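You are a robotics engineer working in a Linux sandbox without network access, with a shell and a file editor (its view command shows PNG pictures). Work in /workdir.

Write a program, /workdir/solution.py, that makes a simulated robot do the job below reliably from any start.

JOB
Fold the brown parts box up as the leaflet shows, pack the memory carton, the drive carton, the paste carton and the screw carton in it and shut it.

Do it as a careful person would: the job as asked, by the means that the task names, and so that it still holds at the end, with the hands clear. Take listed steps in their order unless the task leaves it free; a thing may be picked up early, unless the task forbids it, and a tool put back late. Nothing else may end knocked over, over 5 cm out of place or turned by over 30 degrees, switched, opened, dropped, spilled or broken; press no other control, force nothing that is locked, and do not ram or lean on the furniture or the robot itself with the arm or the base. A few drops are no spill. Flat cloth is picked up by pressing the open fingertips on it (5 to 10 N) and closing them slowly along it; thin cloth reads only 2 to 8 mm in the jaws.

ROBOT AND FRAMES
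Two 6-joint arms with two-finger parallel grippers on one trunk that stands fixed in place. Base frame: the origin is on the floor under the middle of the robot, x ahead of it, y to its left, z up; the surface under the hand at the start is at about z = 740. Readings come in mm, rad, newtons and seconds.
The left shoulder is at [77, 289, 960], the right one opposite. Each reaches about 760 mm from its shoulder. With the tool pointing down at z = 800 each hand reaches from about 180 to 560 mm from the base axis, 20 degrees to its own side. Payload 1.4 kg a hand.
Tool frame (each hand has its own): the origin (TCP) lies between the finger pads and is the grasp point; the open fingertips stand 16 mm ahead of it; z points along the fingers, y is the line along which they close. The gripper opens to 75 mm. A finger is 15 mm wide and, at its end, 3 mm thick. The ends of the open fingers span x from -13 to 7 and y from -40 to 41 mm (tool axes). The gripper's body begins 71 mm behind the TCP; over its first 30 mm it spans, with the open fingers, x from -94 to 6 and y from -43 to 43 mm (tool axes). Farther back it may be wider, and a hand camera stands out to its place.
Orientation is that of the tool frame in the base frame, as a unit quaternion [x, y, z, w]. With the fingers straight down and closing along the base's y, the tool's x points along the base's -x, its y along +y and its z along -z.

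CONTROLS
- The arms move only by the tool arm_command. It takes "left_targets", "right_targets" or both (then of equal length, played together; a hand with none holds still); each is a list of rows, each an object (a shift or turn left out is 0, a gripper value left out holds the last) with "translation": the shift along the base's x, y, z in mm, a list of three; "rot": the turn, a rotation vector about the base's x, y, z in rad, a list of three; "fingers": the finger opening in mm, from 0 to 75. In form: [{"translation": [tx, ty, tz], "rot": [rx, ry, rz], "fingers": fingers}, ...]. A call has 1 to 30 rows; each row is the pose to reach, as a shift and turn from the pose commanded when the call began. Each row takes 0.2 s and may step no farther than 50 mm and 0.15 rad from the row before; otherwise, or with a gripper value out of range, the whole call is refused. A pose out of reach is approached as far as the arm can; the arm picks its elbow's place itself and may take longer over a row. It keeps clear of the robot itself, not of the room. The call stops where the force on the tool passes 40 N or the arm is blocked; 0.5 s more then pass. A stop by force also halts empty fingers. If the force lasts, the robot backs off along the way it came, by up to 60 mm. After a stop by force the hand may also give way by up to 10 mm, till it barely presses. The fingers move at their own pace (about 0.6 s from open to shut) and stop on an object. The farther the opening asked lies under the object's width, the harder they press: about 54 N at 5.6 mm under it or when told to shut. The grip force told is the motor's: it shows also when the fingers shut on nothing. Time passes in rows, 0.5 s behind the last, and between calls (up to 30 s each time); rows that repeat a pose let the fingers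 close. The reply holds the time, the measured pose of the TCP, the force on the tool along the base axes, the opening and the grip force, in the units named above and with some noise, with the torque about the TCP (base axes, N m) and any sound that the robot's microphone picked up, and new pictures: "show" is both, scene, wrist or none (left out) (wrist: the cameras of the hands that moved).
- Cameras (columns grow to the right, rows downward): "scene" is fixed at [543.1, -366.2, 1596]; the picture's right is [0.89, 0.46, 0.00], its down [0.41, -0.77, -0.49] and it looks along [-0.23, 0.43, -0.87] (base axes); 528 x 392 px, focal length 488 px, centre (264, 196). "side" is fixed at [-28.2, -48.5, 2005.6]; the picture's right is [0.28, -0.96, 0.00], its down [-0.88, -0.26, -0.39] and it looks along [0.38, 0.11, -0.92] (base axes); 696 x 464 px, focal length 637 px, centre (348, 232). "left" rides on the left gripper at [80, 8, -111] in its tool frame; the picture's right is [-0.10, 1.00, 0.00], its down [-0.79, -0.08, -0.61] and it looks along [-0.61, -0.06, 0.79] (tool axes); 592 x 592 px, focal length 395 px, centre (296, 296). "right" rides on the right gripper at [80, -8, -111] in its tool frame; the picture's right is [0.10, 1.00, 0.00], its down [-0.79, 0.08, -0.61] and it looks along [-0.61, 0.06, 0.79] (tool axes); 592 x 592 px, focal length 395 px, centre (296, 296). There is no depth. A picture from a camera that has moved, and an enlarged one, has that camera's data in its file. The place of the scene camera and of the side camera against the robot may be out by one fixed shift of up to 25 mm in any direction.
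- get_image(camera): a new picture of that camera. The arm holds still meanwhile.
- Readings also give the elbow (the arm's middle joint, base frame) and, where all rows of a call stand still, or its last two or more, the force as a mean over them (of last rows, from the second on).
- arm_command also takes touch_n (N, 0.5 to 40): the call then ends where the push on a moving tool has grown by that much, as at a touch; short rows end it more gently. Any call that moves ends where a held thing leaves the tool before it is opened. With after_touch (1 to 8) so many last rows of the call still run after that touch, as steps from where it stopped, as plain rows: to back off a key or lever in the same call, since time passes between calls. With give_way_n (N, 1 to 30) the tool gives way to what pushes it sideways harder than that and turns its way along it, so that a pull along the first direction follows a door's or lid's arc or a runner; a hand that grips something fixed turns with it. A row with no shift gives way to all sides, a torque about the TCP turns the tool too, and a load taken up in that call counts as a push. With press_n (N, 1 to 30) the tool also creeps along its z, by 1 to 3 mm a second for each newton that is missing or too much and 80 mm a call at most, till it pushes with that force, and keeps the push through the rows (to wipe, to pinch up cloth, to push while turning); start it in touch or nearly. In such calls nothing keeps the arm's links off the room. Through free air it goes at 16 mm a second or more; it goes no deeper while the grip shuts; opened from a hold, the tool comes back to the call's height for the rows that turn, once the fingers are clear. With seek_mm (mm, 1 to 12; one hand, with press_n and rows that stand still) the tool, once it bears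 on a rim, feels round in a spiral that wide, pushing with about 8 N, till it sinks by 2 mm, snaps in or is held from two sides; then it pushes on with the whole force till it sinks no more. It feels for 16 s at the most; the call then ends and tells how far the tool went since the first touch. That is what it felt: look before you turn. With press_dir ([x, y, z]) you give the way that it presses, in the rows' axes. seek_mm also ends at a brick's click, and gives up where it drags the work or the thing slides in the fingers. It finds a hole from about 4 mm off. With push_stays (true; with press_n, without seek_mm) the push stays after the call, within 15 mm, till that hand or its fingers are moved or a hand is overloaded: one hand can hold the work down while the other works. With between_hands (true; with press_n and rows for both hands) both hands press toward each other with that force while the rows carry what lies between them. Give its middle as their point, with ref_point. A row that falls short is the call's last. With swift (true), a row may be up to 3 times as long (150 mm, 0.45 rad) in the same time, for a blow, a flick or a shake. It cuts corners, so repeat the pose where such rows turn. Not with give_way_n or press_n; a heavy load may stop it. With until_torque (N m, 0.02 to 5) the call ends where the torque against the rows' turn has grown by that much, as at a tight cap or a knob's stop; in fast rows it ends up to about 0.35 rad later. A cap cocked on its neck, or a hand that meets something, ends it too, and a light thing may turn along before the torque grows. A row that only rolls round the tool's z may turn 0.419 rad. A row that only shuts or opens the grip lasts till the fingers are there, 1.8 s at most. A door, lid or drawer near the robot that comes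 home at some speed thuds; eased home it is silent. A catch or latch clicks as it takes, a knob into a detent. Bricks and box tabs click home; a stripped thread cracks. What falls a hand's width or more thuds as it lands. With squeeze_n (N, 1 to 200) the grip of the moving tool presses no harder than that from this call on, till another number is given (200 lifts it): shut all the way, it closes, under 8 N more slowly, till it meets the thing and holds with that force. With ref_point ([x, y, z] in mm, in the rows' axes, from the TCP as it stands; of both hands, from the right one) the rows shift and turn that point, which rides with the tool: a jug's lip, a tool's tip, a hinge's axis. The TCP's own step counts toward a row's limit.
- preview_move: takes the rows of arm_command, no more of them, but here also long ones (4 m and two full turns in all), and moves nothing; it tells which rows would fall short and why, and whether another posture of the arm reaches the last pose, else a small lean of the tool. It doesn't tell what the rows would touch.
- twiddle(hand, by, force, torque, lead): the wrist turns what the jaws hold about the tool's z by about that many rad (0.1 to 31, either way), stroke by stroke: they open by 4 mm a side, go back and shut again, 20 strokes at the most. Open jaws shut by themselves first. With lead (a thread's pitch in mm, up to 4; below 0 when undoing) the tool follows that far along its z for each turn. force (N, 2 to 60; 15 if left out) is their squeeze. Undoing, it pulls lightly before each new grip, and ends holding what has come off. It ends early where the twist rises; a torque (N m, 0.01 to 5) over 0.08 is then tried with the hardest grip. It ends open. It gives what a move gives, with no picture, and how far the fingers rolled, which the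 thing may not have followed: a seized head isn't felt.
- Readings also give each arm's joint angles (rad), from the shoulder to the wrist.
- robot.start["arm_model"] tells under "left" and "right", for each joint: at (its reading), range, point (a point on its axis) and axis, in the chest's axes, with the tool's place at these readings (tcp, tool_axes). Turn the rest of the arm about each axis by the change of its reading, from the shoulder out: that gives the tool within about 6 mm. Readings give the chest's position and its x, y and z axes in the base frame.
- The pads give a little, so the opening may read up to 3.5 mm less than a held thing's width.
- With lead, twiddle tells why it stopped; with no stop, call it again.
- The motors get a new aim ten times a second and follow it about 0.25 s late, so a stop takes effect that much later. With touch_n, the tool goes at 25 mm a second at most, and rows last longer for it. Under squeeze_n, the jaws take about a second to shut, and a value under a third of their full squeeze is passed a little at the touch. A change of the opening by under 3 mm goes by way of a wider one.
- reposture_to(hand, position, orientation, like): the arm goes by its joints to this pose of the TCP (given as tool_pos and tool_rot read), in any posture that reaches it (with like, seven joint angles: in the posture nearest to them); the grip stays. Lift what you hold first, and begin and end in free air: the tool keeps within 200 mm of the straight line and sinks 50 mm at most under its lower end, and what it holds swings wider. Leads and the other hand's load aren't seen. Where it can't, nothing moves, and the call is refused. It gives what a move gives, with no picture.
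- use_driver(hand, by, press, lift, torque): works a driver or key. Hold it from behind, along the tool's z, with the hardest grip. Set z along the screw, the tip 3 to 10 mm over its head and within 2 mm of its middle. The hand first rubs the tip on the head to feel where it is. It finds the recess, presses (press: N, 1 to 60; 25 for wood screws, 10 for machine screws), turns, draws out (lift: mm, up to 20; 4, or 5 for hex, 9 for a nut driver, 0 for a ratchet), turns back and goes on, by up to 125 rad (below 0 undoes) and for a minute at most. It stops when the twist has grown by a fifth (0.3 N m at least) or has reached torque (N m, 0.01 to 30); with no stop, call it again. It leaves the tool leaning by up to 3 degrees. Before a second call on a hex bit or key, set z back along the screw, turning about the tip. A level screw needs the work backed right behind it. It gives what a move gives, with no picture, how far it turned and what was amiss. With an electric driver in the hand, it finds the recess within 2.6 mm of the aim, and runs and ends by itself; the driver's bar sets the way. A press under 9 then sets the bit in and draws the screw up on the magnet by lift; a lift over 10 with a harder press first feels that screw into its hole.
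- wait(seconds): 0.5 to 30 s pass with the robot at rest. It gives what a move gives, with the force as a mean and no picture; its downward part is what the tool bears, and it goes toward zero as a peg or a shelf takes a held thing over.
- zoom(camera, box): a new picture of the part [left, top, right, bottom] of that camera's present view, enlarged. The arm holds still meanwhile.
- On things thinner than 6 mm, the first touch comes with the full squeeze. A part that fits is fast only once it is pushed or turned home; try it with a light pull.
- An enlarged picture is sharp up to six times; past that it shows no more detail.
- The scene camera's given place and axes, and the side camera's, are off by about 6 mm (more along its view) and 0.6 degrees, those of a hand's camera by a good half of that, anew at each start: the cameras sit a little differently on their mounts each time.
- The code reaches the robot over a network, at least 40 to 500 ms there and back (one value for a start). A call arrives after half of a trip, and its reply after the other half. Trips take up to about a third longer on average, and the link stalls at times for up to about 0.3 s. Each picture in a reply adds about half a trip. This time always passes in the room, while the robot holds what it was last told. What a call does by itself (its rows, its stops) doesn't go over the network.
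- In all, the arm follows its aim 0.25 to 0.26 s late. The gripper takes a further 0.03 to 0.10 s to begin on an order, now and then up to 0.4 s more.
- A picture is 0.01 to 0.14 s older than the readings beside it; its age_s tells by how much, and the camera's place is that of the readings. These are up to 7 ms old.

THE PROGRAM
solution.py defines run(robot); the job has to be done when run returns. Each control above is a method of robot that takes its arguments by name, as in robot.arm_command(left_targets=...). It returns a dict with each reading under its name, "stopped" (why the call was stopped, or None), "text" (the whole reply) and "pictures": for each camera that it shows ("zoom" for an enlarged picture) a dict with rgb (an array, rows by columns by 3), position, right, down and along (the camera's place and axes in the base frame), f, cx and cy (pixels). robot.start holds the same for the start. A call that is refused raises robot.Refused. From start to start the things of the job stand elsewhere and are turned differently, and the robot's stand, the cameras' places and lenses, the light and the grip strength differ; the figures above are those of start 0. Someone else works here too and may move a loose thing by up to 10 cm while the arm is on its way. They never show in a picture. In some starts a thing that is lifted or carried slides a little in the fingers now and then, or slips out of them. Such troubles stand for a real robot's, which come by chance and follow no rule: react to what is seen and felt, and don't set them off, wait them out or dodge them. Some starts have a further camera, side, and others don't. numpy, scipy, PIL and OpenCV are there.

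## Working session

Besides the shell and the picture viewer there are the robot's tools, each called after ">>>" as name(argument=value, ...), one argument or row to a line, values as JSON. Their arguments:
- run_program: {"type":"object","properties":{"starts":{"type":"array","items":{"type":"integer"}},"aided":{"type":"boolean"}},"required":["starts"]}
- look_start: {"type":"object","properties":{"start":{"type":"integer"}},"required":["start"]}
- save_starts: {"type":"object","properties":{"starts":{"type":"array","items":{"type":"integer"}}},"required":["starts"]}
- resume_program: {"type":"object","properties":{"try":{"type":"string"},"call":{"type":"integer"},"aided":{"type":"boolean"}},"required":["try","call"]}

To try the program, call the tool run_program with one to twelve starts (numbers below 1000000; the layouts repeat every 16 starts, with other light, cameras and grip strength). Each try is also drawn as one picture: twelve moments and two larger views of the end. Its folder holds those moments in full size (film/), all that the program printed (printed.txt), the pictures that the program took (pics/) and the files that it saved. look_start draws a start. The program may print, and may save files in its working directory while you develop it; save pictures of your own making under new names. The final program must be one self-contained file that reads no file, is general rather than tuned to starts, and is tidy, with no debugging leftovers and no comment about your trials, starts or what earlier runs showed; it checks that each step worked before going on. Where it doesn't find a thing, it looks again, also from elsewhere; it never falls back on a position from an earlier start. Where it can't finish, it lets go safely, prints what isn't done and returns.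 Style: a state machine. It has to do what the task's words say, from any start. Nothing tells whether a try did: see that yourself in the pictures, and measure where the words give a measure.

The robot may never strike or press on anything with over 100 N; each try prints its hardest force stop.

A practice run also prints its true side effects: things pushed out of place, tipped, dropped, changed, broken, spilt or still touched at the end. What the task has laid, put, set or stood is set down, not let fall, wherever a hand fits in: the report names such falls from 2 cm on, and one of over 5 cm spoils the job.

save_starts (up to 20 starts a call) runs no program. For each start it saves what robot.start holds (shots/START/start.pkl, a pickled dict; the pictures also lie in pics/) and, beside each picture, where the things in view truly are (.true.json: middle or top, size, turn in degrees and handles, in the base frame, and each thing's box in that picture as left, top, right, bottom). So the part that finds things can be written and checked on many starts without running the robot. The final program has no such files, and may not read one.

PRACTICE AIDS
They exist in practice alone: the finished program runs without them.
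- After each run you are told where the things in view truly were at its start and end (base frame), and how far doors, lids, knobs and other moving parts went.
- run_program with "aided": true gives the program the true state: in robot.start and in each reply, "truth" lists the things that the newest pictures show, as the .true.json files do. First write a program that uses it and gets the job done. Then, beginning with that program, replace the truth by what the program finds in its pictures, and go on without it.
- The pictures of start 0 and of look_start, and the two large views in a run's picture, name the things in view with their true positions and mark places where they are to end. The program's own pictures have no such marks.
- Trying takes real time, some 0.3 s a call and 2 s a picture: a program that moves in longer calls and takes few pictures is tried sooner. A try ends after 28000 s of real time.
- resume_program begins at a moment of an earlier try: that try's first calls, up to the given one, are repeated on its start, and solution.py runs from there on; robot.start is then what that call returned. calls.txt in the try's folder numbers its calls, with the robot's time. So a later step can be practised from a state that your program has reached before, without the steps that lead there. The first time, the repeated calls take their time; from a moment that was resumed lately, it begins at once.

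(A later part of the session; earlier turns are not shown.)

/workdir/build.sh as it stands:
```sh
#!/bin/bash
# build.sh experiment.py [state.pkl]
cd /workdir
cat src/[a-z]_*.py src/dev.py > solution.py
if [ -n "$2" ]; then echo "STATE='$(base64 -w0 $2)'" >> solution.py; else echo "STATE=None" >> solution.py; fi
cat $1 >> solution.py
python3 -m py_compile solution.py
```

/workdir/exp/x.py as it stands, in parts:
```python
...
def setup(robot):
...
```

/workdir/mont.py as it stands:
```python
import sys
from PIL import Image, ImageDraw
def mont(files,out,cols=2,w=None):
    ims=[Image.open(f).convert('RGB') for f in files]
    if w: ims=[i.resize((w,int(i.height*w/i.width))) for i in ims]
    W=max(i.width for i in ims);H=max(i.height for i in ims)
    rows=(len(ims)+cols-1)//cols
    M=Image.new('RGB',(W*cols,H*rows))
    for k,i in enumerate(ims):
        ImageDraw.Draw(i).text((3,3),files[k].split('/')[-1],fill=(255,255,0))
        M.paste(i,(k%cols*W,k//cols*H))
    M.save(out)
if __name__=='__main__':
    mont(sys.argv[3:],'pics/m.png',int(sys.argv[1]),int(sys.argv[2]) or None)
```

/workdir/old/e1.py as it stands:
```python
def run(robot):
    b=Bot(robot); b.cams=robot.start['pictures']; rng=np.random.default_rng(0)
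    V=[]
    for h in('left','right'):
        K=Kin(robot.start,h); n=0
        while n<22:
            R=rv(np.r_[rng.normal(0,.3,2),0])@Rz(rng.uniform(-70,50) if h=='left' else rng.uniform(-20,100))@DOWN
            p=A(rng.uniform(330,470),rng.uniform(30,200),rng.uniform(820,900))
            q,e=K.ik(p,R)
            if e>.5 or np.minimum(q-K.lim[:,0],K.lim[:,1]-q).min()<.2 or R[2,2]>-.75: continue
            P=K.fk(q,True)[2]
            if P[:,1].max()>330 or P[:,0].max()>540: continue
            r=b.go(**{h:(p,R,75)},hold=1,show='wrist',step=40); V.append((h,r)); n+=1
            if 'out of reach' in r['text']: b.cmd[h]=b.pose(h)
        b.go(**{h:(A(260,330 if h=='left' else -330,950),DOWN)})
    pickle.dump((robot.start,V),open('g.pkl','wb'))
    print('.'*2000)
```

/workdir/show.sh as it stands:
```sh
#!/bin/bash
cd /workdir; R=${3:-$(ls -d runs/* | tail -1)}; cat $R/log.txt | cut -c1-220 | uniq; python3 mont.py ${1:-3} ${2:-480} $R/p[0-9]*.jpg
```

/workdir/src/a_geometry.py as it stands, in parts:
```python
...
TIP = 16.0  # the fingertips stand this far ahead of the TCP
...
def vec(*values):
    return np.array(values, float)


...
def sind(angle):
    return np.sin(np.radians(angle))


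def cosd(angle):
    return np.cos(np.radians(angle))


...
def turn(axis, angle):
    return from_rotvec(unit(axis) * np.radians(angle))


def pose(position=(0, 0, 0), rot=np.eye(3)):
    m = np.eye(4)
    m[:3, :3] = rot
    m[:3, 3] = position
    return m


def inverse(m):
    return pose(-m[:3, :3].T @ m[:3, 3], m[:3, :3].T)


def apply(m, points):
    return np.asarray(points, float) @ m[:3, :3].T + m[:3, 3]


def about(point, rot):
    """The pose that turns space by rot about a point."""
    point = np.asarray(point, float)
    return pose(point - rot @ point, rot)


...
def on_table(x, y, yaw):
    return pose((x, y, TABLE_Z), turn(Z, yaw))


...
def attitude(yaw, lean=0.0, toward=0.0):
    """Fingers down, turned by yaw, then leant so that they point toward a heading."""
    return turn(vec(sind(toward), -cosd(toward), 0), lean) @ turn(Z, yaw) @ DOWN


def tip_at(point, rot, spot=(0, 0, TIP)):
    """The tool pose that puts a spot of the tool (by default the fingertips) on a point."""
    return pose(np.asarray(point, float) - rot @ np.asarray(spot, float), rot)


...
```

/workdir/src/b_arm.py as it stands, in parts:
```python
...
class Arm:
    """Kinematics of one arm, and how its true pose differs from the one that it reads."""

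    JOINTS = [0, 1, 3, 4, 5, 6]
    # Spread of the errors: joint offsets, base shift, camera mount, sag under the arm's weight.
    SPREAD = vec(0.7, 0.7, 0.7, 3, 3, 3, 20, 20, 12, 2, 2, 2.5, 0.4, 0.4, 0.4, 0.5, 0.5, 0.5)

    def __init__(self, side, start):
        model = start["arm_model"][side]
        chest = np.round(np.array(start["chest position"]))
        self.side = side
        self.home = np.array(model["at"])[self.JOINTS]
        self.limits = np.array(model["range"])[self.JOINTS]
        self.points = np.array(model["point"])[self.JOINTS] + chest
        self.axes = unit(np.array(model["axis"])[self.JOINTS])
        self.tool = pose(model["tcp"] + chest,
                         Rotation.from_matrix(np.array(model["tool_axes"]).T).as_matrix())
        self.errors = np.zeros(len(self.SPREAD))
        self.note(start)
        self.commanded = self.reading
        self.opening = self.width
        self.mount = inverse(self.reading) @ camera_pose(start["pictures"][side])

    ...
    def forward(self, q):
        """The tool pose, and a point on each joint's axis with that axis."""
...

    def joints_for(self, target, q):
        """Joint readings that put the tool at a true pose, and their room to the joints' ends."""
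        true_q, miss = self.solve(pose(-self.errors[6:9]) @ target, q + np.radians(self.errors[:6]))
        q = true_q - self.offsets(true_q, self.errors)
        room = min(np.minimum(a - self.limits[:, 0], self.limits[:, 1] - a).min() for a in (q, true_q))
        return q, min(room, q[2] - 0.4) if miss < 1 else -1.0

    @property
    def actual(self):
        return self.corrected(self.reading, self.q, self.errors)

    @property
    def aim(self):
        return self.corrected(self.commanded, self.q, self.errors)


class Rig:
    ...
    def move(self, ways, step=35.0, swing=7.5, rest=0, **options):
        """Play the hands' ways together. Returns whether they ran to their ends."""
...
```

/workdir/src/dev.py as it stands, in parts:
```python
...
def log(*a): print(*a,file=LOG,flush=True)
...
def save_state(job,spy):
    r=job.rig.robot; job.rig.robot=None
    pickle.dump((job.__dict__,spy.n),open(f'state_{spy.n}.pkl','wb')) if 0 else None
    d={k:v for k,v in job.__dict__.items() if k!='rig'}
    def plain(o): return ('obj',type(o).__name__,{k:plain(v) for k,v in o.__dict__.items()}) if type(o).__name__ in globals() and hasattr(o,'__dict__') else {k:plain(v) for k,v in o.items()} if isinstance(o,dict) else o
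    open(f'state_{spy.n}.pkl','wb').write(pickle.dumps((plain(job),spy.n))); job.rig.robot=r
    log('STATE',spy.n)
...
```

```bash
cd /workdir && cat runs/016*/log.txt
```

```text
  #25 47s l tip[-162.5   40.    -3.7] lag[-2.4 -0.1  0.4] F[0 1 2] g0.0
  #26 48s l tip[-161.9   41.2   -5.1] lag[-1.7 -0.4  1. ] F[ 0 -1  4] g0.0
(0, 0, -5) tau [ 0.18 -1.02 -0.53  0.11 -0.15  0.02] dq [-0.03 -0.4   0.41 -0.05 -0.4  -0.14] k [-293.  146.  -75. -133.   22.   -8.]
  #27 50s l tip[-163.1   42.3   -6.4] lag[-1.9 -3.9  5.9] F[ 0 -1 24] g0.0
(0, 0, -20) tau [ 0.11 -5.7  -2.96  0.77 -0.46 -0.02] dq [ 0.01 -0.81 -0.43  1.63 -1.52 -0.14] k [960. 401. 395.  27.  17.   8.]
  #28 53s l tip[-157.5   41.3   -5.2] lag[-28.1  -1.7   5. ] F[-5 -2  6] g0.0
(10, 0, -20) tau [ 0.93 -0.33  1.39  1.4  -0.79 -0.01] dq [ 0.13  0.15  0.26  5.63 -3.51 -0.02] k [ 397. -123.  307.   14.   13.   25.]
  #29 56s l tip[-161.7   42.5   -5.6] lag[30.3 -6.9  5.3] F[ 4  0 16] g1.1
   ! stopped in row 13 (left hand): the force on the tool passed its limit at 45 N (the readings are from after the stop); the commanded pose is now the measured one
(-10, 0, -20) tau [-0.41 -4.35 -3.19 -0.05 -0.18  0.1 ] dq [0. 0. 0. 0. 0. 0.] k [-inf -inf -inf -inf -inf  inf]
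  #30 58s l tip[-164.4   48.    -9.4] lag[  0.  -24.1   4.2] F[ 3 -8 35] g1.0
(0, 10, -20) tau [ 1.25 -8.87 -5.86  0.35 -1.68  0.32] dq [ 0.26 -0.54 -0.71  0.12 -7.    2.03] k [274. 941. 471. 161.  14.   9.]
  #31 62s l tip[-164.6   40.5   -6.2] lag[-6.1 19.5  2.5] F[ 4  8 27] g0.4
(0, -10, -20) tau [-2.19 -6.28 -3.3   0.97  1.14 -0.31] dq [-0.3  -0.39 -0.12  3.4   4.77 -1.97] k [ 420.  914. 1599.   16.   14.    9.]
  #32 64s l tip[-161.3   42.7   -5.8] lag[-1.   0.9  0.3] F[ 4 -1 17] g0.2
(0, 0, -5) tau [-0.08 -4.54 -3.42 -0.15 -0.17  0.05] dq [-0.33  0.07 -0.03  0.32 -0.32 -0.19] k [   14. -3573.  6304.   -26.    31.   -16.]
  #33 65s l tip[-168.1   43.9   30.8] lag[-7.9  3.2 -4.7] F[ 0  1 -2] g0.0
  #34 69s l tip[-156.8  -56.4   -2.6] lag[-6.6  3.   0.9] F[-9 -1 18] g0.0
  #35 70s l tip[-157.6  -56.3   -3.2] lag[-2.2  2.7  4.5] F[-7 -3 22] g0.0
(0, 0, -5) tau [ 1.96 -5.48 -2.4   0.18  0.54  0.01] dq [ 1.79 -0.02  0.01  1.19  3.51  1.55] k [    63.  15003. -15185.      9.      9.      0.]
  #36 72s l tip[-161.6  -50.8   -7.6] lag[10.   6.  12.4] F[-6 -1 32] g0.0
(0, 0, -20) tau [ 1.42 -7.85 -3.14  0.43  1.67 -0.13] dq [ 2.01 -0.43 -0.32  1.21  8.02  0.59] k [  41. 1052.  558.   20.   12.  -13.]
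  #37 75s l tip[-157.4  -55.3   -4.3] lag[-9.9  6.1  5.7] F[-14  -4  31] g0.0
(10, 0, -20) tau [ 3.59 -7.45 -2.34  0.81  0.29  0.19] dq [ 2.4  -0.55  0.29  3.12  3.13  2.16] k [  86.  775. -456.   15.    5.    5.]
  #38 77s l tip[-154.5  -50.5   -2.1] lag[41.7  1.1 24.1] F[-3 -1 10] g0.0
   ! stopped in row 10 (left hand): the force on the tool passed its limit at 42 N (the readings are from after the stop); the commanded pose is now the measured one
(-10, 0, -20) tau [ 0.67 -2.34 -0.84  0.15  0.42  0.04] dq [0. 0. 0. 0. 0. 0.] k [ inf -inf -inf  inf  inf  inf]
  #39 80s l tip[-151.1  -47.8   -2.1] lag[ 24.3 -21.8  16.4] F[-3 -4  9] g0.0
   ! stopped in row 7 (left hand): the force on the tool passed its limit at 50 N (the readings are from after the stop); the commanded pose is now the measured one
(0, 10, -20) tau [ 1.34 -2.73 -1.92 -0.5   0.01  0.03] dq [0. 0. 0. 0. 0. 0.] k [ inf -inf -inf -inf  inf  inf]
  #40 82s l tip[-156.8  -51.2   -4.3] lag[11.2 37.4 13.7] F[ 2  5 20] g0.0
(0, -10, -20) tau [-1.51 -4.65 -1.39  0.72  2.41 -0.29] dq [-0.31 -0.47  0.25  5.73 10.22 -1.61] k [ 279.  561. -314.    7.   14.   10.]
  #41 85s l tip[-152.3  -49.1   -2.8] lag[2.5 9.6 5.2] F[-2  1 11] g0.0
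(0, 0, -5) tau [ 0.1  -2.54 -0.77  0.27  0.79 -0.08] dq [-0.06 -0.19 -0.18  2.09  2.62 -0.64] k [-102.  759.  248.    7.   17.    7.]
  #42 86s l tip[-155.2  -52.6   32.8] lag[-5.4  6.9 -3.3] F[ 1  0 -3] g0.0
```

```bash
cd /workdir && python3 - <<'EOF'
import re
s=open('src/b_arm.py').read()
s=s.replace('''    def __init__(self, side, start):
        model''','''    STIFFNESS = vec(350, 400, 330, 13, 13.5, 9)  # of the joints, N m / rad

    def __init__(self, side, start):
        model''').replace("0.5, 0.5, 0.5)\n\n    STIFF","0.5, 0.5, 0.5)\n    STIFF")
s=s.replace('''    @property
    def actual''','''    def pushing(self, target, force, spot=(0, 0, TIP)):
        """The pose to ask for so that a spot of the tool, held up at target, pushes with a force."""
        q = self.joints_for(target, self.q)[0]
        tool, points, axes = self.forward(q)
        torque = np.cross(axes, apply(tool, spot) - points) @ np.asarray(force, float) / 1000
        return target @ inverse(tool) @ self.forward(q + torque / self.STIFFNESS)[0]

    @property
    def actual''')
open('src/b_arm.py','w').write(s)
EOF
cat > exp/e2.py <<'EOF'
def run(robot):
    j,spy=setup(robot); rig=j.rig; B=on_table(*j.place); L=rig.arms['left']; RA=rig.arms['right']
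    T=lambda p,R,spot=(0,0,TIP):B@tip_at(p,R,spot)
    peek=lambda:spy.peek('side',j.side,apply(B,(-110,0,10)),200)
    R=attitude(50,40,70)
    rig.move({'right':[(T((30,-50,40),R),0),T((30,-50,5),R)]})
    rig.move({'right':[T((30,-50,1),R),RA.pushing(T((30,-50,2),R),(0,0,-10))]},step=8,rest=1)
    A=attitude(-90,20,0); w=50
    s=-np.sign((A@Y)[0]); spot=(0,s*w/2,TIP)
    tip=lambda:apply(inverse(B)@L.actual,spot)
    P=lambda p,F:L.pushing(T(p,A,spot),B[:3,:3]@F,spot)
    rig.move({'left':[(T((-139,0,40),A,spot),w),T((-139,0,3),A,spot)]})
    rig.move({'left':[T((-139,0,-5),A,spot)]},step=3,rest=1); z0=tip()[2]; log(tip())
    rig.move({'left':[P((-139,0,z0),(0,0,-0.5)),P((-134,0,z0),(5,0,-0.5))]},step=4,rest=1); log(tip()); peek()
    for a in (3,8,15,30,50):
        rig.move({'left':[P((-85.5-48*cosd(a),0,z0+48*sind(a)),(5*cosd(a)+1.5*sind(a),0,1.5*cosd(a)-5*sind(a)*0.5))]},step=3,rest=0); log(tip()); peek()
    rig.move({'left':[T((-150,0,30),A,spot)]},step=8,rest=1); peek()
EOF
cat exp/e1.py exp/e2.py > exp/x.py; ./build.sh exp/x.py runs/007_start4/state_24.pkl
```

```text
(no output)
```

>>> resume_program(
  try="007_start4",
  call=24,
  aided=true,
)

```text
start 4: the program ran to its end; ended at 69 s after 18 calls; force stops 0; side effects: parcel is still touched; picture: runs/017_start4/film.png
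truly, at the start (base frame, mm): brown parts box middle [432.0, 163.0, 741.0], turned 3.0 degrees; memory carton middle [314.0, -54.0, 749.0], turned 180.0 degrees; brown parts box inside top [432.0, 165.0, 743.0], turned 3.0 degrees; drive carton middle [576.0, -72.0, 749.0], turned 109.0 degrees; paste carton middle [497.0, -112.0, 750.0], turned -138.0 degrees; screw carton middle [299.0, -158.0, 750.0], turned -164.0 degrees; yellow tray middle [355.0, -280.0, 752.0], turned -90.0 degrees; brown parts box left front ear middle [326.0, 60.0, 741.0], turned to -0.0 degrees (shut 90.0, open 0.0); brown parts box left side middle [321.0, 158.0, 741.0], turned to 0.0 degrees (shut 90.0, open 0.0); brown parts box inner wall middle [439.0, 12.0, 741.0], turned to -0.0 degrees (shut 90.0, open 0.0); cracked fan middle [465.0, -285.0, 747.0], turned -82.0 degrees; brown parts box wall top middle [438.0, 39.0, 741.0], turned to -0.0 degrees (shut 90.0, open 0.0); thumb screw middle [333.0, -390.0, 789.0], turned -90.0 degrees; brown parts box left back ear middle [317.0, 253.0, 741.0], turned to 0.0 degrees (shut 90.0, open 0.0); brown parts box front wall middle [437.0, 67.0, 741.0], turned to -0.0 degrees (shut 90.0, open 0.0); thumb screw middle [417.0, -390.0, 789.0], turned -90.0 degrees
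truly, at the end (base frame, mm): brown parts box middle [438.0, 165.0, 741.0], turned 1.0 degrees; memory carton middle [314.0, -54.0, 749.0], turned 180.0 degrees; brown parts box inside top [438.0, 167.0, 743.0], turned 1.0 degrees; drive carton middle [576.0, -72.0, 749.0], turned 109.0 degrees; paste carton middle [497.0, -112.0, 750.0], turned -138.0 degrees; screw carton middle [299.0, -158.0, 750.0], turned -164.0 degrees; brown parts box front wall middle [439.0, 69.0, 742.0], turned to 0.0 degrees (shut 90.0, open 0.0); brown parts box left side middle [327.0, 164.0, 741.0], turned to 0.0 degrees (shut 90.0, open 0.0); brown parts box wall top middle [440.0, 41.0, 742.0], turned to -0.0 degrees (shut 90.0, open 0.0); brown parts box right front ear middle [550.0, 69.0, 742.0], turned to 0.0 degrees (shut 90.0, open 0.0); brown parts box inner wall middle [440.0, 14.0, 742.0], turned to -0.0 degrees (shut 90.0, open 0.0); brown parts box right side middle [549.0, 167.0, 742.0], turned to 0.0 degrees (shut 90.0, open 0.0); brown parts box left front ear middle [328.0, 66.0, 742.0], turned to 0.0 degrees (shut 90.0, open 0.0); brown parts box left back ear middle [325.0, 259.0, 742.0], turned to 0.0 degrees (shut 90.0, open 0.0); brown parts box back wall middle [436.0, 261.0, 742.0], turned to -0.0 degrees (shut 90.0, open 0.0); brown parts box right back ear middle [547.0, 262.0, 742.0], turned to 0.0 degrees (shut 90.0, open 0.0)
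truly, parts that move: brown parts box left front ear turns from 90 (shut) to 0 (open) degrees: -0 at the start, -0 to -0 on the way, 0 at the end; brown parts box left side turns from 90 (shut) to 0 (open) degrees: 0 at the start, 0 to 0 on the way, 0 at the end; brown parts box inner wall turns from 90 (shut) to 0 (open) degrees: -0 at the start, -0 to -0 on the way, -0 at the end; brown parts box wall top turns from 90 (shut) to 0 (open) degrees: -0 at the start, -0 to -0 on the way, -0 at the end; brown parts box left back ear turns from 90 (shut) to 0 (open) degrees: 0 at the start, 0 to 0 on the way, 0 at the end; brown parts box front wall turns from 90 (shut) to 0 (open) degrees: -0 at the start, -0 to -0 on the way, 0 at the end; brown parts box left lid wing turns from 90 (shut) to 0 (open) degrees: 0 at the start, 0 to 0 on the way, -0 at the end; brown parts box back wall turns from 90 (shut) to 0 (open) degrees: -0 at the start, -0 to -0 on the way, -0 at the end
```

```bash
cd /workdir && ./show.sh 4 400
```

```text
  #25 48s r tip[ 30.6 -52.9   6. ] lag[ 0.8 -2.8  1. ] F[-4 -3  2] g0.0
  #26 50s r tip[ 29.5 -52.7   0.8] lag[13.1 18.8 20.3] F[ 2  0 11] g0.0
  #27 53s l tip[-115.8    0.8   12.6] lag[-0.4  0.7  1. ] F[ 0 -1  2] g50.0
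  #28 55s l tip[-115.9    0.9    5. ] lag[-0.4  0.9  1.4] F[-1  0  9] g49.9
[-139.3    0.9   -3.5]
  #29 57s l tip[-106.3   -2.3    6.2] lag[-15.1   6.2  -4.6] F[-3 -2  2] g50.3
[-129.6   -2.1   -2.9]
  #30 T LS=0 FW=0 WT=-0 RF=0 IW=-0 LF=0 LB=0 RS=0 BW=-0 RB=0 ([436.0, 165.0, 741.0], 1.0, 0)
  #31 59s l tip[-104.4   -1.9    7.5] lag[-15.1   6.1  -6.8] F[-4  0 -3] g50.4
[-127.7   -1.8   -1.5]
  #32 T LS=0 FW=0 WT=-0 RF=0 IW=-0 LF=0 LB=0 RS=0 BW=-0 RB=0 ([438.0, 165.0, 741.0], 1.0, 0)
  #33 60s l tip[-92.1  -7.3  17.6] lag[-3.4  1.4 -2.6] F[ 1 -2 -2] g50.0
[-114.8   -7.4    7.2]
  #34 T LS=-0 FW=0 WT=-0 LF=0 RF=0 IW=-0 RS=0 LB=0 BW=-0 RB=0 ([438.0, 165.0, 741.0], 1.0, 0)
  #35 62s l tip[-88.   -8.9  23.6] lag[-0.6  0.2 -2.7] F[ 0  0 -3] g50.0
[-110.6   -9.    13. ]
  #36 T LS=-0 FW=0 WT=-0 RF=0 LF=0 IW=-0 RS=0 LB=0 BW=-0 RB=0 ([438.0, 165.0, 741.0], 1.0, 0)
  #37 64s l tip[-84.7  -9.8  35.6] lag[-1.1 -0.8 -1.8] F[-2  2 -2] g50.0
[-107.3  -10.    25. ]
  #38 T FW=0 LS=-0 WT=-0 RF=0 IW=-0 LF=0 RS=0 LB=0 BW=-0 RB=0 ([438.0, 165.0, 741.0], 1.0, 0)
  #39 66s l tip[-76.4  -8.   49.3] lag[-0.4 -0.1  0.9] F[-2  0 -1] g50.0
[-99.2  -8.   39. ]
  #40 T FW=0 WT=-0 LS=0 RF=0 IW=-0 RS=0 LF=0 LB=0 BW=-0 RB=0 ([438.0, 165.0, 741.0], 1.0, 0)
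  #41 68s l tip[-126.5   -0.6   38.2] lag[ 0.1 -0.6 -0.4] F[ 2 -2 -1] g50.0
  #42 T FW=0 LS=0 WT=-0 RF=0 IW=-0 RS=0 LF=0 LB=0 BW=-0 RB=0 ([438.0, 165.0, 741.0], 1.0, 0)
```

View /workdir/pics/m.png

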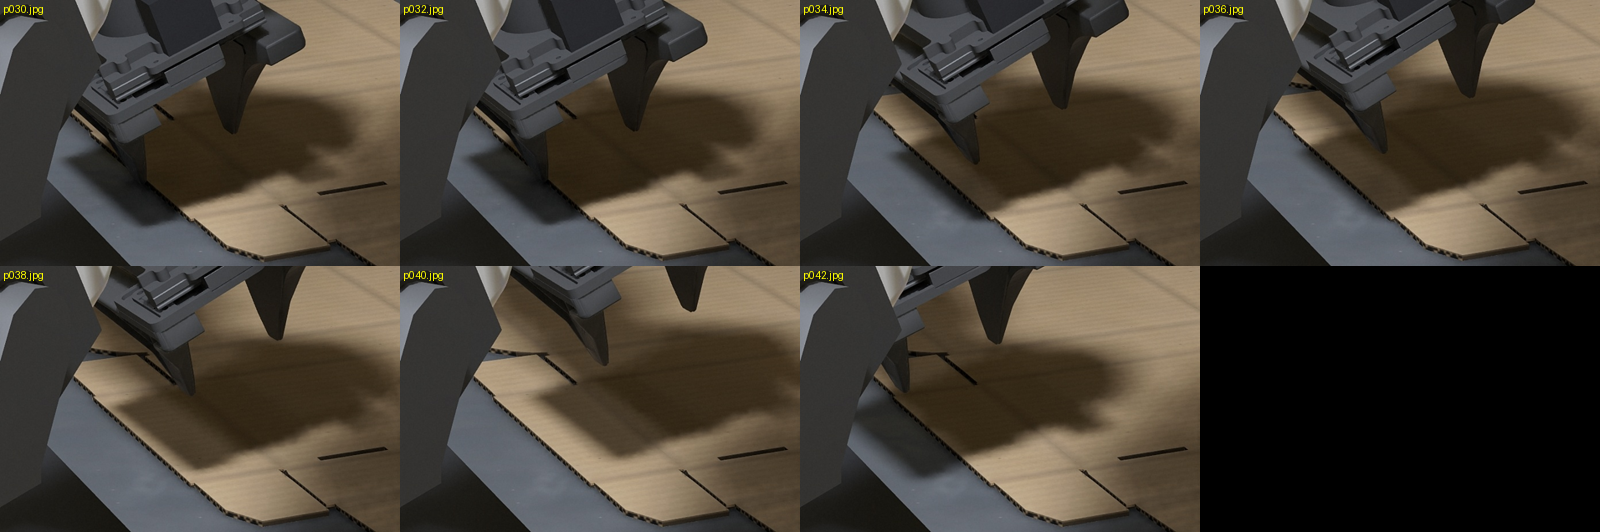

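```bash
cd /workdir && cat > exp/e2.py <<'EOF'
def run(robot):
    j,spy=setup(robot); rig=j.rig; B=on_table(*j.place); L=rig.arms['left']; RA=rig.arms['right']
    T=lambda p,R,spot=(0,0,TIP):B@tip_at(p,R,spot)
    for sg in (-1,1):
      try:
        peek=lambda:spy.peek('side',j.side,apply(B,(sg*110,0,10)),200)
        A=attitude(-90,2.5,0 if sg<0 else 180); w=58
        c=sg*110.5
        rig.move({'left':[(T((c,0,90),A),w),T((c,0,6),A)]},squeeze_n=200)
        rig.move({'left':[T((c,0,-5),A)]},step=3,rest=1); z0=apply(inverse(B)@L.actual,(0,0,TIP))[2]
        G=T((c,0,z0),A); spot=apply(inverse(G)@B,(sg*84,0,z0))
        P=lambda a:L.pushing(B@about((sg*84,0,z0),turn(-sg*Y,a))@inverse(B)@G,(0,0,-14),spot)
        rig.move({'left':[P(0)]},step=5)
        rig.move({'left':[0]},squeeze_n=8,rest=2); peek()
        for a in (5,15,30,45):
            rig.move({'left':[P(b) for b in (a-10,a-5,a) if b>0]},step=10,swing=4); peek()
      except Trouble as e: log(e)
      rig.move({'left':[(L.actual,72)]},rest=2); rig.move({'left':[L.actual@pose((0,0,-40))]}); peek()
EOF
cat exp/e1.py exp/e2.py > exp/x.py; ./build.sh exp/x.py runs/007_start4/state_24.pkl
```

```text
(no output)
```

>>> resume_program(
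  try="007_start4",
  call=24,
  aided=true,
)

```text
start 4: the program crashed; ended at 67 s after 13 calls; force stops 0; side effects: parcel is still touched; picture: runs/018_start4/film.png
truly, at the start (base frame, mm): brown parts box middle [432.0, 163.0, 741.0], turned 3.0 degrees; memory carton middle [314.0, -54.0, 749.0], turned 180.0 degrees; brown parts box inside top [432.0, 165.0, 743.0], turned 3.0 degrees; drive carton middle [576.0, -72.0, 749.0], turned 109.0 degrees; paste carton middle [497.0, -112.0, 750.0], turned -138.0 degrees; screw carton middle [299.0, -158.0, 750.0], turned -164.0 degrees; yellow tray middle [355.0, -280.0, 752.0], turned -90.0 degrees; brown parts box left front ear middle [326.0, 60.0, 741.0], turned to -0.0 degrees (shut 90.0, open 0.0); brown parts box left side middle [321.0, 158.0, 741.0], turned to 0.0 degrees (shut 90.0, open 0.0); brown parts box inner wall middle [439.0, 12.0, 741.0], turned to -0.0 degrees (shut 90.0, open 0.0); cracked fan middle [465.0, -285.0, 747.0], turned -82.0 degrees; brown parts box wall top middle [438.0, 39.0, 741.0], turned to -0.0 degrees (shut 90.0, open 0.0); thumb screw middle [333.0, -390.0, 789.0], turned -90.0 degrees; brown parts box left back ear middle [317.0, 253.0, 741.0], turned to 0.0 degrees (shut 90.0, open 0.0); brown parts box front wall middle [437.0, 67.0, 741.0], turned to -0.0 degrees (shut 90.0, open 0.0); thumb screw middle [417.0, -390.0, 789.0], turned -90.0 degrees
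truly, at the end (base frame, mm): brown parts box middle [425.0, 159.0, 741.0], turned 2.0 degrees; memory carton middle [314.0, -54.0, 749.0], turned 180.0 degrees; brown parts box inside top [425.0, 161.0, 743.0], turned 2.0 degrees; drive carton middle [576.0, -72.0, 749.0], turned 109.0 degrees; paste carton middle [497.0, -112.0, 750.0], turned -138.0 degrees; screw carton middle [299.0, -158.0, 750.0], turned -164.0 degrees; brown parts box left side middle [314.0, 155.0, 743.0], turned to 4.4 degrees (shut 90.0, open 0.0); brown parts box left front ear middle [317.0, 58.0, 743.0], turned to -0.0 degrees (shut 90.0, open 0.0); brown parts box left back ear middle [310.0, 251.0, 743.0], turned to 0.1 degrees (shut 90.0, open 0.0); brown parts box front wall middle [428.0, 63.0, 742.0], turned to 0.0 degrees (shut 90.0, open 0.0); brown parts box back wall middle [421.0, 256.0, 741.0], turned to 0.1 degrees (shut 90.0, open 0.0); brown parts box wall top middle [429.0, 35.0, 742.0], turned to -0.0 degrees (shut 90.0, open 0.0); brown parts box inner wall middle [430.0, 8.0, 742.0], turned to -0.0 degrees (shut 90.0, open 0.0); brown parts box right side middle [536.0, 164.0, 742.0], turned to -0.0 degrees (shut 90.0, open 0.0); brown parts box left lid wing middle [317.0, 346.0, 742.0], turned to 0.0 degrees (shut 90.0, open 0.0); brown parts box lid middle [418.0, 347.0, 742.0], turned to -0.0 degrees (shut 90.0, open 0.0)
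truly, parts that move: brown parts box left front ear turns from 90 (shut) to 0 (open) degrees: -0 at the start, -0 to -0 on the way, -0 at the end; brown parts box left side turns from 90 (shut) to 0 (open) degrees: 0 at the start, 0 to 16.6 on the way, 4.4 at the end; brown parts box inner wall turns from 90 (shut) to 0 (open) degrees: -0 at the start, -0 to -0 on the way, -0 at the end; brown parts box wall top turns from 90 (shut) to 0 (open) degrees: -0 at the start, -0 to -0 on the way, -0 at the end; brown parts box left back ear turns from 90 (shut) to 0 (open) degrees: 0 at the start, 0 to 0.1 on the way, 0.1 at the end; brown parts box front wall turns from 90 (shut) to 0 (open) degrees: -0 at the start, -0 to -0 on the way, 0 at the end; brown parts box left lid wing turns from 90 (shut) to 0 (open) degrees: 0 at the start, 0 to 0 on the way, 0 at the end; brown parts box back wall turns from 90 (shut) to 0 (open) degrees: -0 at the start, -0 to 0.1 on the way, 0.1 at the end
Traceback (most recent call last):
  File "solution.py", line 636, in run
    rig.move({'left':[(L.actual,72)]},rest=2); rig.move({'left':[L.actual@pose((0,0,-40))]}); peek()
    ~~~~~~~~^^^^^^^^^^^^^^^^^^^^^^^^^^^^^^^^^
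  File "solution.py", line 244, in move
    rows = self.rows(ways, step, swing)
  File "solution.py", line 237, in rows
    raise Trouble(f"the {side} hand can't reach {np.round(target[:3, 3])}")
<run_path>.Trouble: the left hand can't reach [356. 162. 752.]
```

```bash
cd /workdir && ./show.sh 4 400
```

```text
  #25 48s l tip[-110.7   -0.7    6.3] lag[-0.2 -0.6  0.2] F[0 1 2] g58.0
  #26 50s l tip[-110.5   -0.2   -2.6] lag[ 0.  -0.1  2.4] F[0 0 6] g57.8
  #27 51s l tip[-111.4   -0.    -3.5] lag[3.1 7.5 5. ] F[-2 -1 15] g57.8
  #28 58s l tip[-110.1    0.    -3.8] lag[4.3 7.6 4.6] F[-4  0 15] g53.5
  #29 T LS=0 LB=0 LF=0 FW=0 BW=0 WT=-0 IW=-0 LW=0 LID=-0 ([431.0, 163.0, 741.0], 3.0, 0)
  #30 59s l tip[-109.6   -0.2   -1.4] lag[-0.5  8.9  5.4] F[-4  1 14] g53.4
  #31 T LS=5 LB=0 LF=0 FW=0 BW=0 WT=-0 IW=-0 LW=0 LID=-0 ([431.0, 163.0, 741.0], 3.0, 0)
  #32 60s l tip[-108.7   -0.7    3.5] lag[-10.8  11.    9.6] F[-6  1 16] g52.9
  #33 T LS=17 LB=0 LF=0 FW=0 BW=0 WT=-0 IW=-0 LW=0 LID=-0 ([431.0, 163.0, 741.0], 3.0, 0)
  #34 64s l tip[-89.5  -5.6  -0.6] lag[-8.7  9.9  9.2] F[ 4 -1  7] g0.0
  #35 T LS=4 LF=0 LB=0 FW=0 BW=0 WT=-0 IW=-0 RS=-0 LW=0 LID=-0 ([425.0, 160.0, 741.0], 2.0, 0)
  #36 66s l tip[-87.3  -5.3  -0.4] lag[-18.   10.8  20. ] F[-6  2  8] g0.0
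  #37 T LS=4 LF=-0 LB=0 FW=0 BW=0 WT=-0 IW=-0 RS=-0 LW=0 LID=-0 ([425.0, 159.0, 741.0], 2.0, 0)
```

View /workdir/pics/m.png

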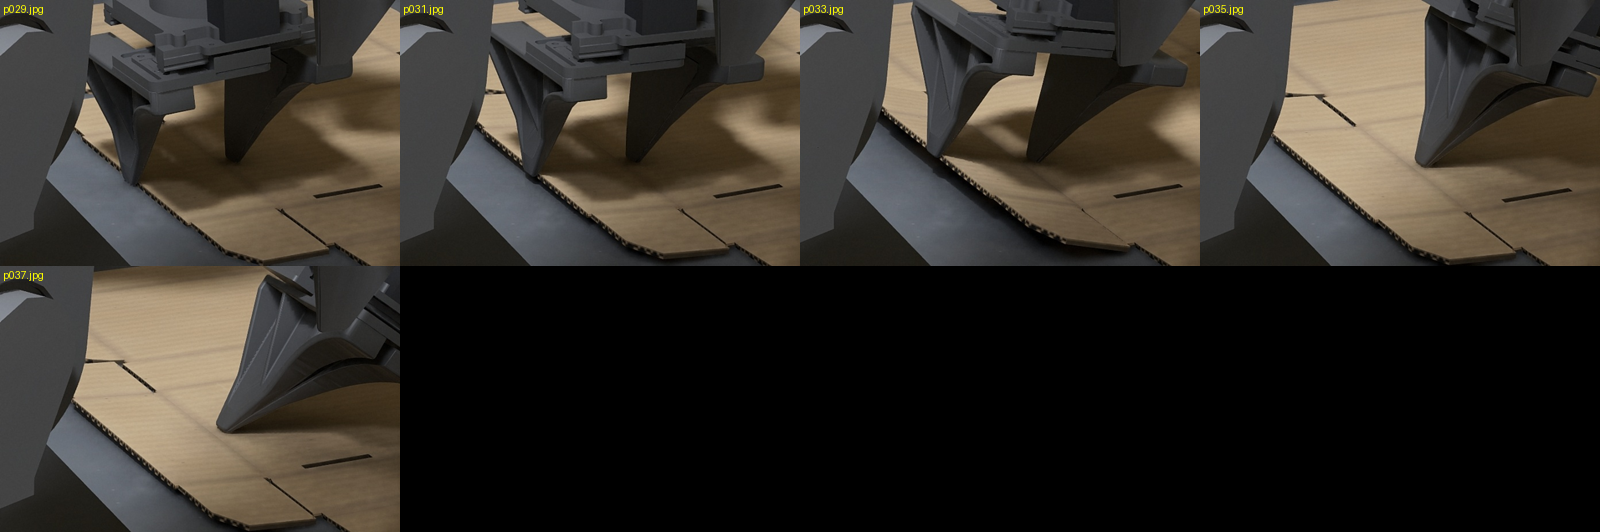

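```bash
cd /workdir && cat > exp/e2.py <<'EOF'
def run(robot):
    j,spy=setup(robot); rig=j.rig; B=on_table(*j.place); L=rig.arms['left']; RA=rig.arms['right']
    T=lambda p,R,spot=(0,0,TIP):B@tip_at(p,R,spot)
    for sg,top in ((1,55),(-1,32)):
      try:
        peek=lambda:spy.peek('side',j.side,apply(B,(sg*110,0,10)),260)
        A=attitude(-90,3.5,0 if sg<0 else 180); w=58
        c=sg*110.5
        rig.move({'left':[(T((c,0,90),A),w),T((c,0,6),A)]},squeeze_n=200)
        rig.move({'left':[T((c,0,-5),A)]},step=3,rest=1); z0=apply(inverse(B)@L.actual,(0,0,TIP))[2]
        G=T((c,0,z0),A); spot=apply(inverse(G)@B,(sg*84,0,z0))
        P=lambda a,f=22:L.pushing(B@about((sg*84,0,z0),turn(-sg*Y,a))@inverse(B)@G,(0,0,-f),spot)
        rig.move({'left':[P(0)]},step=5)
        rig.move({'left':[42]},squeeze_n=14); peek()
        rig.move({'left':[P(b) for b in np.linspace(0,top,9)[1:]]},step=30,swing=8); peek()
        rig.move({'left':[P(top,3)]});
        rig.move({'left':[74]},rest=2); peek(); rig.move({'left':[P(top,0)@pose((0,0,-10)),pose((0,0,60))@P(top-15,0)]}); peek()
      except Trouble as e: log(e)
    spy.wait(seconds=25); spy.peek('side',j.side,apply(B,(0,0,10)),400)
    save_state(j,spy)
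EOF
cat exp/e1.py exp/e2.py > exp/x.py; ./build.sh exp/x.py runs/007_start4/state_24.pkl
```

```text
(no output)
```

>>> resume_program(
  try="007_start4",
  call=24,
  aided=true,
)

```text
start 4: the program ran to its end; ended at 92 s after 14 calls; force stops 0; side effects: none; picture: runs/019_start4/film.png
truly, at the start (base frame, mm): brown parts box middle [432.0, 163.0, 741.0], turned 3.0 degrees; memory carton middle [314.0, -54.0, 749.0], turned 180.0 degrees; brown parts box inside top [432.0, 165.0, 743.0], turned 3.0 degrees; drive carton middle [576.0, -72.0, 749.0], turned 109.0 degrees; paste carton middle [497.0, -112.0, 750.0], turned -138.0 degrees; screw carton middle [299.0, -158.0, 750.0], turned -164.0 degrees; yellow tray middle [355.0, -280.0, 752.0], turned -90.0 degrees; brown parts box left front ear middle [326.0, 60.0, 741.0], turned to -0.0 degrees (shut 90.0, open 0.0); brown parts box left side middle [321.0, 158.0, 741.0], turned to 0.0 degrees (shut 90.0, open 0.0); brown parts box inner wall middle [439.0, 12.0, 741.0], turned to -0.0 degrees (shut 90.0, open 0.0); cracked fan middle [465.0, -285.0, 747.0], turned -82.0 degrees; brown parts box wall top middle [438.0, 39.0, 741.0], turned to -0.0 degrees (shut 90.0, open 0.0); thumb screw middle [333.0, -390.0, 789.0], turned -90.0 degrees; brown parts box left back ear middle [317.0, 253.0, 741.0], turned to 0.0 degrees (shut 90.0, open 0.0); brown parts box front wall middle [437.0, 67.0, 741.0], turned to -0.0 degrees (shut 90.0, open 0.0); thumb screw middle [417.0, -390.0, 789.0], turned -90.0 degrees
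truly, at the end (base frame, mm): brown parts box middle [440.0, 165.0, 741.0], turned 4.0 degrees; memory carton middle [314.0, -54.0, 749.0], turned 180.0 degrees; brown parts box inside top [440.0, 167.0, 743.0], turned 4.0 degrees; drive carton middle [576.0, -72.0, 749.0], turned 109.0 degrees; paste carton middle [497.0, -112.0, 750.0], turned -138.0 degrees; screw carton middle [299.0, -158.0, 750.0], turned -164.0 degrees; brown parts box left side middle [329.0, 157.0, 745.0], turned to 9.3 degrees (shut 90.0, open 0.0); brown parts box left back ear middle [323.0, 253.0, 746.0], turned to 0.2 degrees (shut 90.0, open 0.0); brown parts box left front ear middle [336.0, 60.0, 745.0], turned to -0.0 degrees (shut 90.0, open 0.0); brown parts box back wall middle [433.0, 261.0, 741.0], turned to 0.0 degrees (shut 90.0, open 0.0); brown parts box front wall middle [447.0, 69.0, 742.0], turned to 0.2 degrees (shut 90.0, open 0.0); brown parts box wall top middle [449.0, 41.0, 742.0], turned to -0.0 degrees (shut 90.0, open 0.0); brown parts box left lid wing middle [326.0, 348.0, 742.0], turned to 0.0 degrees (shut 90.0, open 0.0); brown parts box inner wall middle [451.0, 14.0, 742.0], turned to -0.0 degrees (shut 90.0, open 0.0); yellow tray middle [355.0, -280.0, 752.0], turned -90.0 degrees; brown parts box lid middle [427.0, 352.0, 742.0], turned to -0.0 degrees (shut 90.0, open 0.0)
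truly, parts that move: brown parts box left front ear turns from 90 (shut) to 0 (open) degrees: -0 at the start, -0 to -0 on the way, -0 at the end; brown parts box left side turns from 90 (shut) to 0 (open) degrees: 0 at the start, 0 to 31.4 on the way, 9.3 at the end; brown parts box inner wall turns from 90 (shut) to 0 (open) degrees: -0 at the start, -0 to -0 on the way, -0 at the end; brown parts box wall top turns from 90 (shut) to 0 (open) degrees: -0 at the start, -0 to -0 on the way, -0 at the end; brown parts box left back ear turns from 90 (shut) to 0 (open) degrees: 0 at the start, 0 to 0.2 on the way, 0.2 at the end; brown parts box front wall turns from 90 (shut) to 0 (open) degrees: -0 at the start, -0 to 0.3 on the way, 0.2 at the end; brown parts box left lid wing turns from 90 (shut) to 0 (open) degrees: 0 at the start, 0 to 0 on the way, 0 at the end; brown parts box back wall turns from 90 (shut) to 0 (open) degrees: -0 at the start, -0 to 0.1 on the way, 0 at the end
```

```bash
cd /workdir && ./show.sh 4 400
```

```text
the left hand can't reach [545. 175. 846.]
  #25 48s l tip[-110.7   -0.3    6.2] lag[-0.3 -0.3  0.2] F[-1  1  2] g58.0
  #26 50s l tip[-110.6   -0.    -2.8] lag[-0.1 -0.   2.2] F[0 0 9] g57.8
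  #27 52s l tip[-113.3   -0.2   -4.5] lag[ 5.1 11.2  7.5] F[ 3 -1 24] g57.7
  #28 57s l tip[-113.2   -0.7   -4.3] lag[ 5.2 10.7  7.6] F[ 0 -1 24] g52.6
  #29 T LS=0 LB=0 LF=0 FW=0 BW=0 WT=-0 IW=-0 LW=0 LID=-0 ([430.0, 163.0, 741.0], 3.0, 0)
  #30 61s l tip[-107.5   -3.1    9.4] lag[-41.2  19.5  32. ] F[-4  2 19] g45.1
  #31 T LS=9 LB=0 LF=-0 FW=0 BW=0 WT=-0 IW=-0 LW=0 RS=-0 ([432.0, 162.0, 742.0], 3.0, 0)
  #32 62s l tip[-107.9   -0.2   10.8] lag[-6.4  2.8  4.8] F[ 1 -2  4] g41.9
  #33 64s l tip[-117.9   -0.3   18.6] lag[-15.    1.9  13.3] F[ 0 -3  8] g73.3
  #34 T LS=9 LB=0 LF=-0 FW=0 BW=0 WT=-0 IW=-0 LW=0 LID=-0 ([433.0, 163.0, 741.0], 3.0, 0)
  #35 65s l tip[-107.7    3.2   63.5] lag[ 1.5  3.1 -1.4] F[ 4 -2  0] g73.9
  #36 T LS=9 LB=0 LF=-0 BW=0 FW=0 WT=-0 LW=0 IW=-0 LID=-0 ([440.0, 165.0, 741.0], 4.0, 0)
  #38 T LS=9 LB=0 LF=-0 BW=0 FW=0 WT=-0 LW=0 IW=-0 LID=-0 ([440.0, 165.0, 741.0], 4.0, 0)
STATE 38
```

View /workdir/pics/m.png

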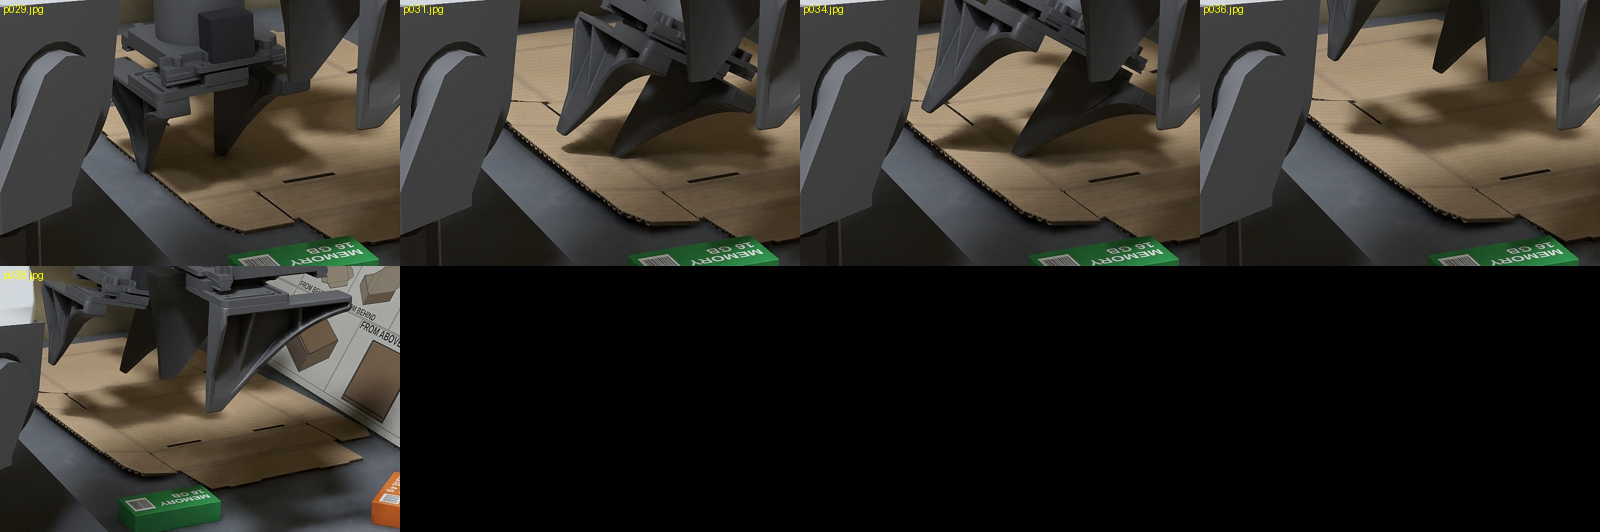

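```bash
cd /workdir && cat > exp/e2.py <<'EOF'
def run(robot):
    j,spy=setup(robot); rig=j.rig; j.place=j.place+[8,2,1]; B=on_table(*j.place); L=rig.arms['left']; RA=rig.arms['right']
    T=lambda p,R,spot=(0,0,TIP):B@tip_at(p,R,spot)
    peek=lambda:spy.peek('side',j.side,apply(B,(-70,0,10)),260)
    A=attitude(-90,40,0); w=0
    rig.move({'left':[(T((-150,0,60),A),w),T((-150,0,0),A)]},squeeze_n=200)
    R=attitude(50,40,70)
    rig.move({'right':[(T((20,-50,40),R),0),T((20,-50,5),R)]})
    rig.move({'right':[T((20,-50,1),R),RA.pushing(T((20,-50,2),R),(0,0,-16))]},step=8,rest=1)
    rig.move({'left':[T((-132,-35,0),A)]},step=5); peek()
    arc=lambda a,r=44:T((-86.7-r*cosd(a)-5*sind(a),-35,-2+r*sind(a)-4*cosd(a)),A)
    last=10
    for top in (60,90,120,150):
        rig.move({'left':[arc(a,41) for a in range(last,top+1,10)]},step=8,rest=1); peek()
        last=top-50
        rig.move({'left':[arc(a,41) for a in range(top,last-1,-10)]},step=8,rest=1); peek()
    rig.move({'left':[arc(20,60)]},step=8,rest=1); peek()
    spy.wait(seconds=25); peek()
EOF
cat exp/e1.py exp/e2.py > exp/x.py; ./build.sh exp/x.py runs/019_start4/state_38.pkl
```

```text
(no output)
```

>>> resume_program(
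  try="019_start4",
  call=38,
  aided=true,
)

```text
start 4: the program ran to its end; ended at 153 s after 25 calls; force stops 0; side effects: parcel is still touched; picture: runs/020_start4/film.png
truly, at the start (base frame, mm): brown parts box middle [432.0, 163.0, 741.0], turned 3.0 degrees; memory carton middle [314.0, -54.0, 749.0], turned 180.0 degrees; brown parts box inside top [432.0, 165.0, 743.0], turned 3.0 degrees; drive carton middle [576.0, -72.0, 749.0], turned 109.0 degrees; paste carton middle [497.0, -112.0, 750.0], turned -138.0 degrees; screw carton middle [299.0, -158.0, 750.0], turned -164.0 degrees; yellow tray middle [355.0, -280.0, 752.0], turned -90.0 degrees; brown parts box left front ear middle [326.0, 60.0, 741.0], turned to -0.0 degrees (shut 90.0, open 0.0); brown parts box left side middle [321.0, 158.0, 741.0], turned to 0.0 degrees (shut 90.0, open 0.0); brown parts box inner wall middle [439.0, 12.0, 741.0], turned to -0.0 degrees (shut 90.0, open 0.0); cracked fan middle [465.0, -285.0, 747.0], turned -82.0 degrees; brown parts box wall top middle [438.0, 39.0, 741.0], turned to -0.0 degrees (shut 90.0, open 0.0); thumb screw middle [333.0, -390.0, 789.0], turned -90.0 degrees; brown parts box left back ear middle [317.0, 253.0, 741.0], turned to 0.0 degrees (shut 90.0, open 0.0); brown parts box front wall middle [437.0, 67.0, 741.0], turned to -0.0 degrees (shut 90.0, open 0.0); thumb screw middle [417.0, -390.0, 789.0], turned -90.0 degrees
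truly, at the end (base frame, mm): brown parts box middle [442.0, 166.0, 741.0], turned 4.0 degrees; memory carton middle [314.0, -54.0, 749.0], turned 180.0 degrees; brown parts box inside top [442.0, 168.0, 743.0], turned 4.0 degrees; drive carton middle [576.0, -72.0, 749.0], turned 109.0 degrees; paste carton middle [497.0, -112.0, 750.0], turned -138.0 degrees; screw carton middle [299.0, -158.0, 750.0], turned -164.0 degrees; brown parts box front wall middle [448.0, 70.0, 742.0], turned to 0.1 degrees (shut 90.0, open 0.0); brown parts box wall top middle [450.0, 42.0, 742.0], turned to -0.0 degrees (shut 90.0, open 0.0); brown parts box left side middle [348.0, 160.0, 765.0], turned to 73.3 degrees (shut 90.0, open 0.0); brown parts box left front ear middle [354.0, 63.0, 765.0], turned to -0.9 degrees (shut 90.0, open 0.0); brown parts box inner wall middle [451.0, 15.0, 742.0], turned to -0.0 degrees (shut 90.0, open 0.0); brown parts box right front ear middle [559.0, 76.0, 742.0], turned to 0.1 degrees (shut 90.0, open 0.0); brown parts box right side middle [553.0, 173.0, 741.0], turned to 0.0 degrees (shut 90.0, open 0.0); brown parts box left back ear middle [342.0, 256.0, 765.0], turned to -0.8 degrees (shut 90.0, open 0.0); brown parts box back wall middle [436.0, 262.0, 741.0], turned to 0.0 degrees (shut 90.0, open 0.0); brown parts box right back ear middle [547.0, 268.0, 742.0], turned to 0.1 degrees (shut 90.0, open 0.0)
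truly, parts that move: brown parts box left front ear turns from 90 (shut) to 0 (open) degrees: -0 at the start, -10.2 to -0 on the way, -0.9 at the end; brown parts box left side turns from 90 (shut) to 0 (open) degrees: 0 at the start, 0 to 139.8 on the way, 73.3 at the end; brown parts box inner wall turns from 90 (shut) to 0 (open) degrees: -0 at the start, -0 to -0 on the way, -0 at the end; brown parts box wall top turns from 90 (shut) to 0 (open) degrees: -0 at the start, -0 to -0 on the way, -0 at the end; brown parts box left back ear turns from 90 (shut) to 0 (open) degrees: 0 at the start, -10.2 to 0.2 on the way, -0.8 at the end; brown parts box front wall turns from 90 (shut) to 0 (open) degrees: -0 at the start, -0 to 0.3 on the way, 0.1 at the end; brown parts box left lid wing turns from 90 (shut) to 0 (open) degrees: 0 at the start, 0 to 0 on the way, 0 at the end; brown parts box back wall turns from 90 (shut) to 0 (open) degrees: -0 at the start, -0 to 0.1 on the way, 0 at the end
```

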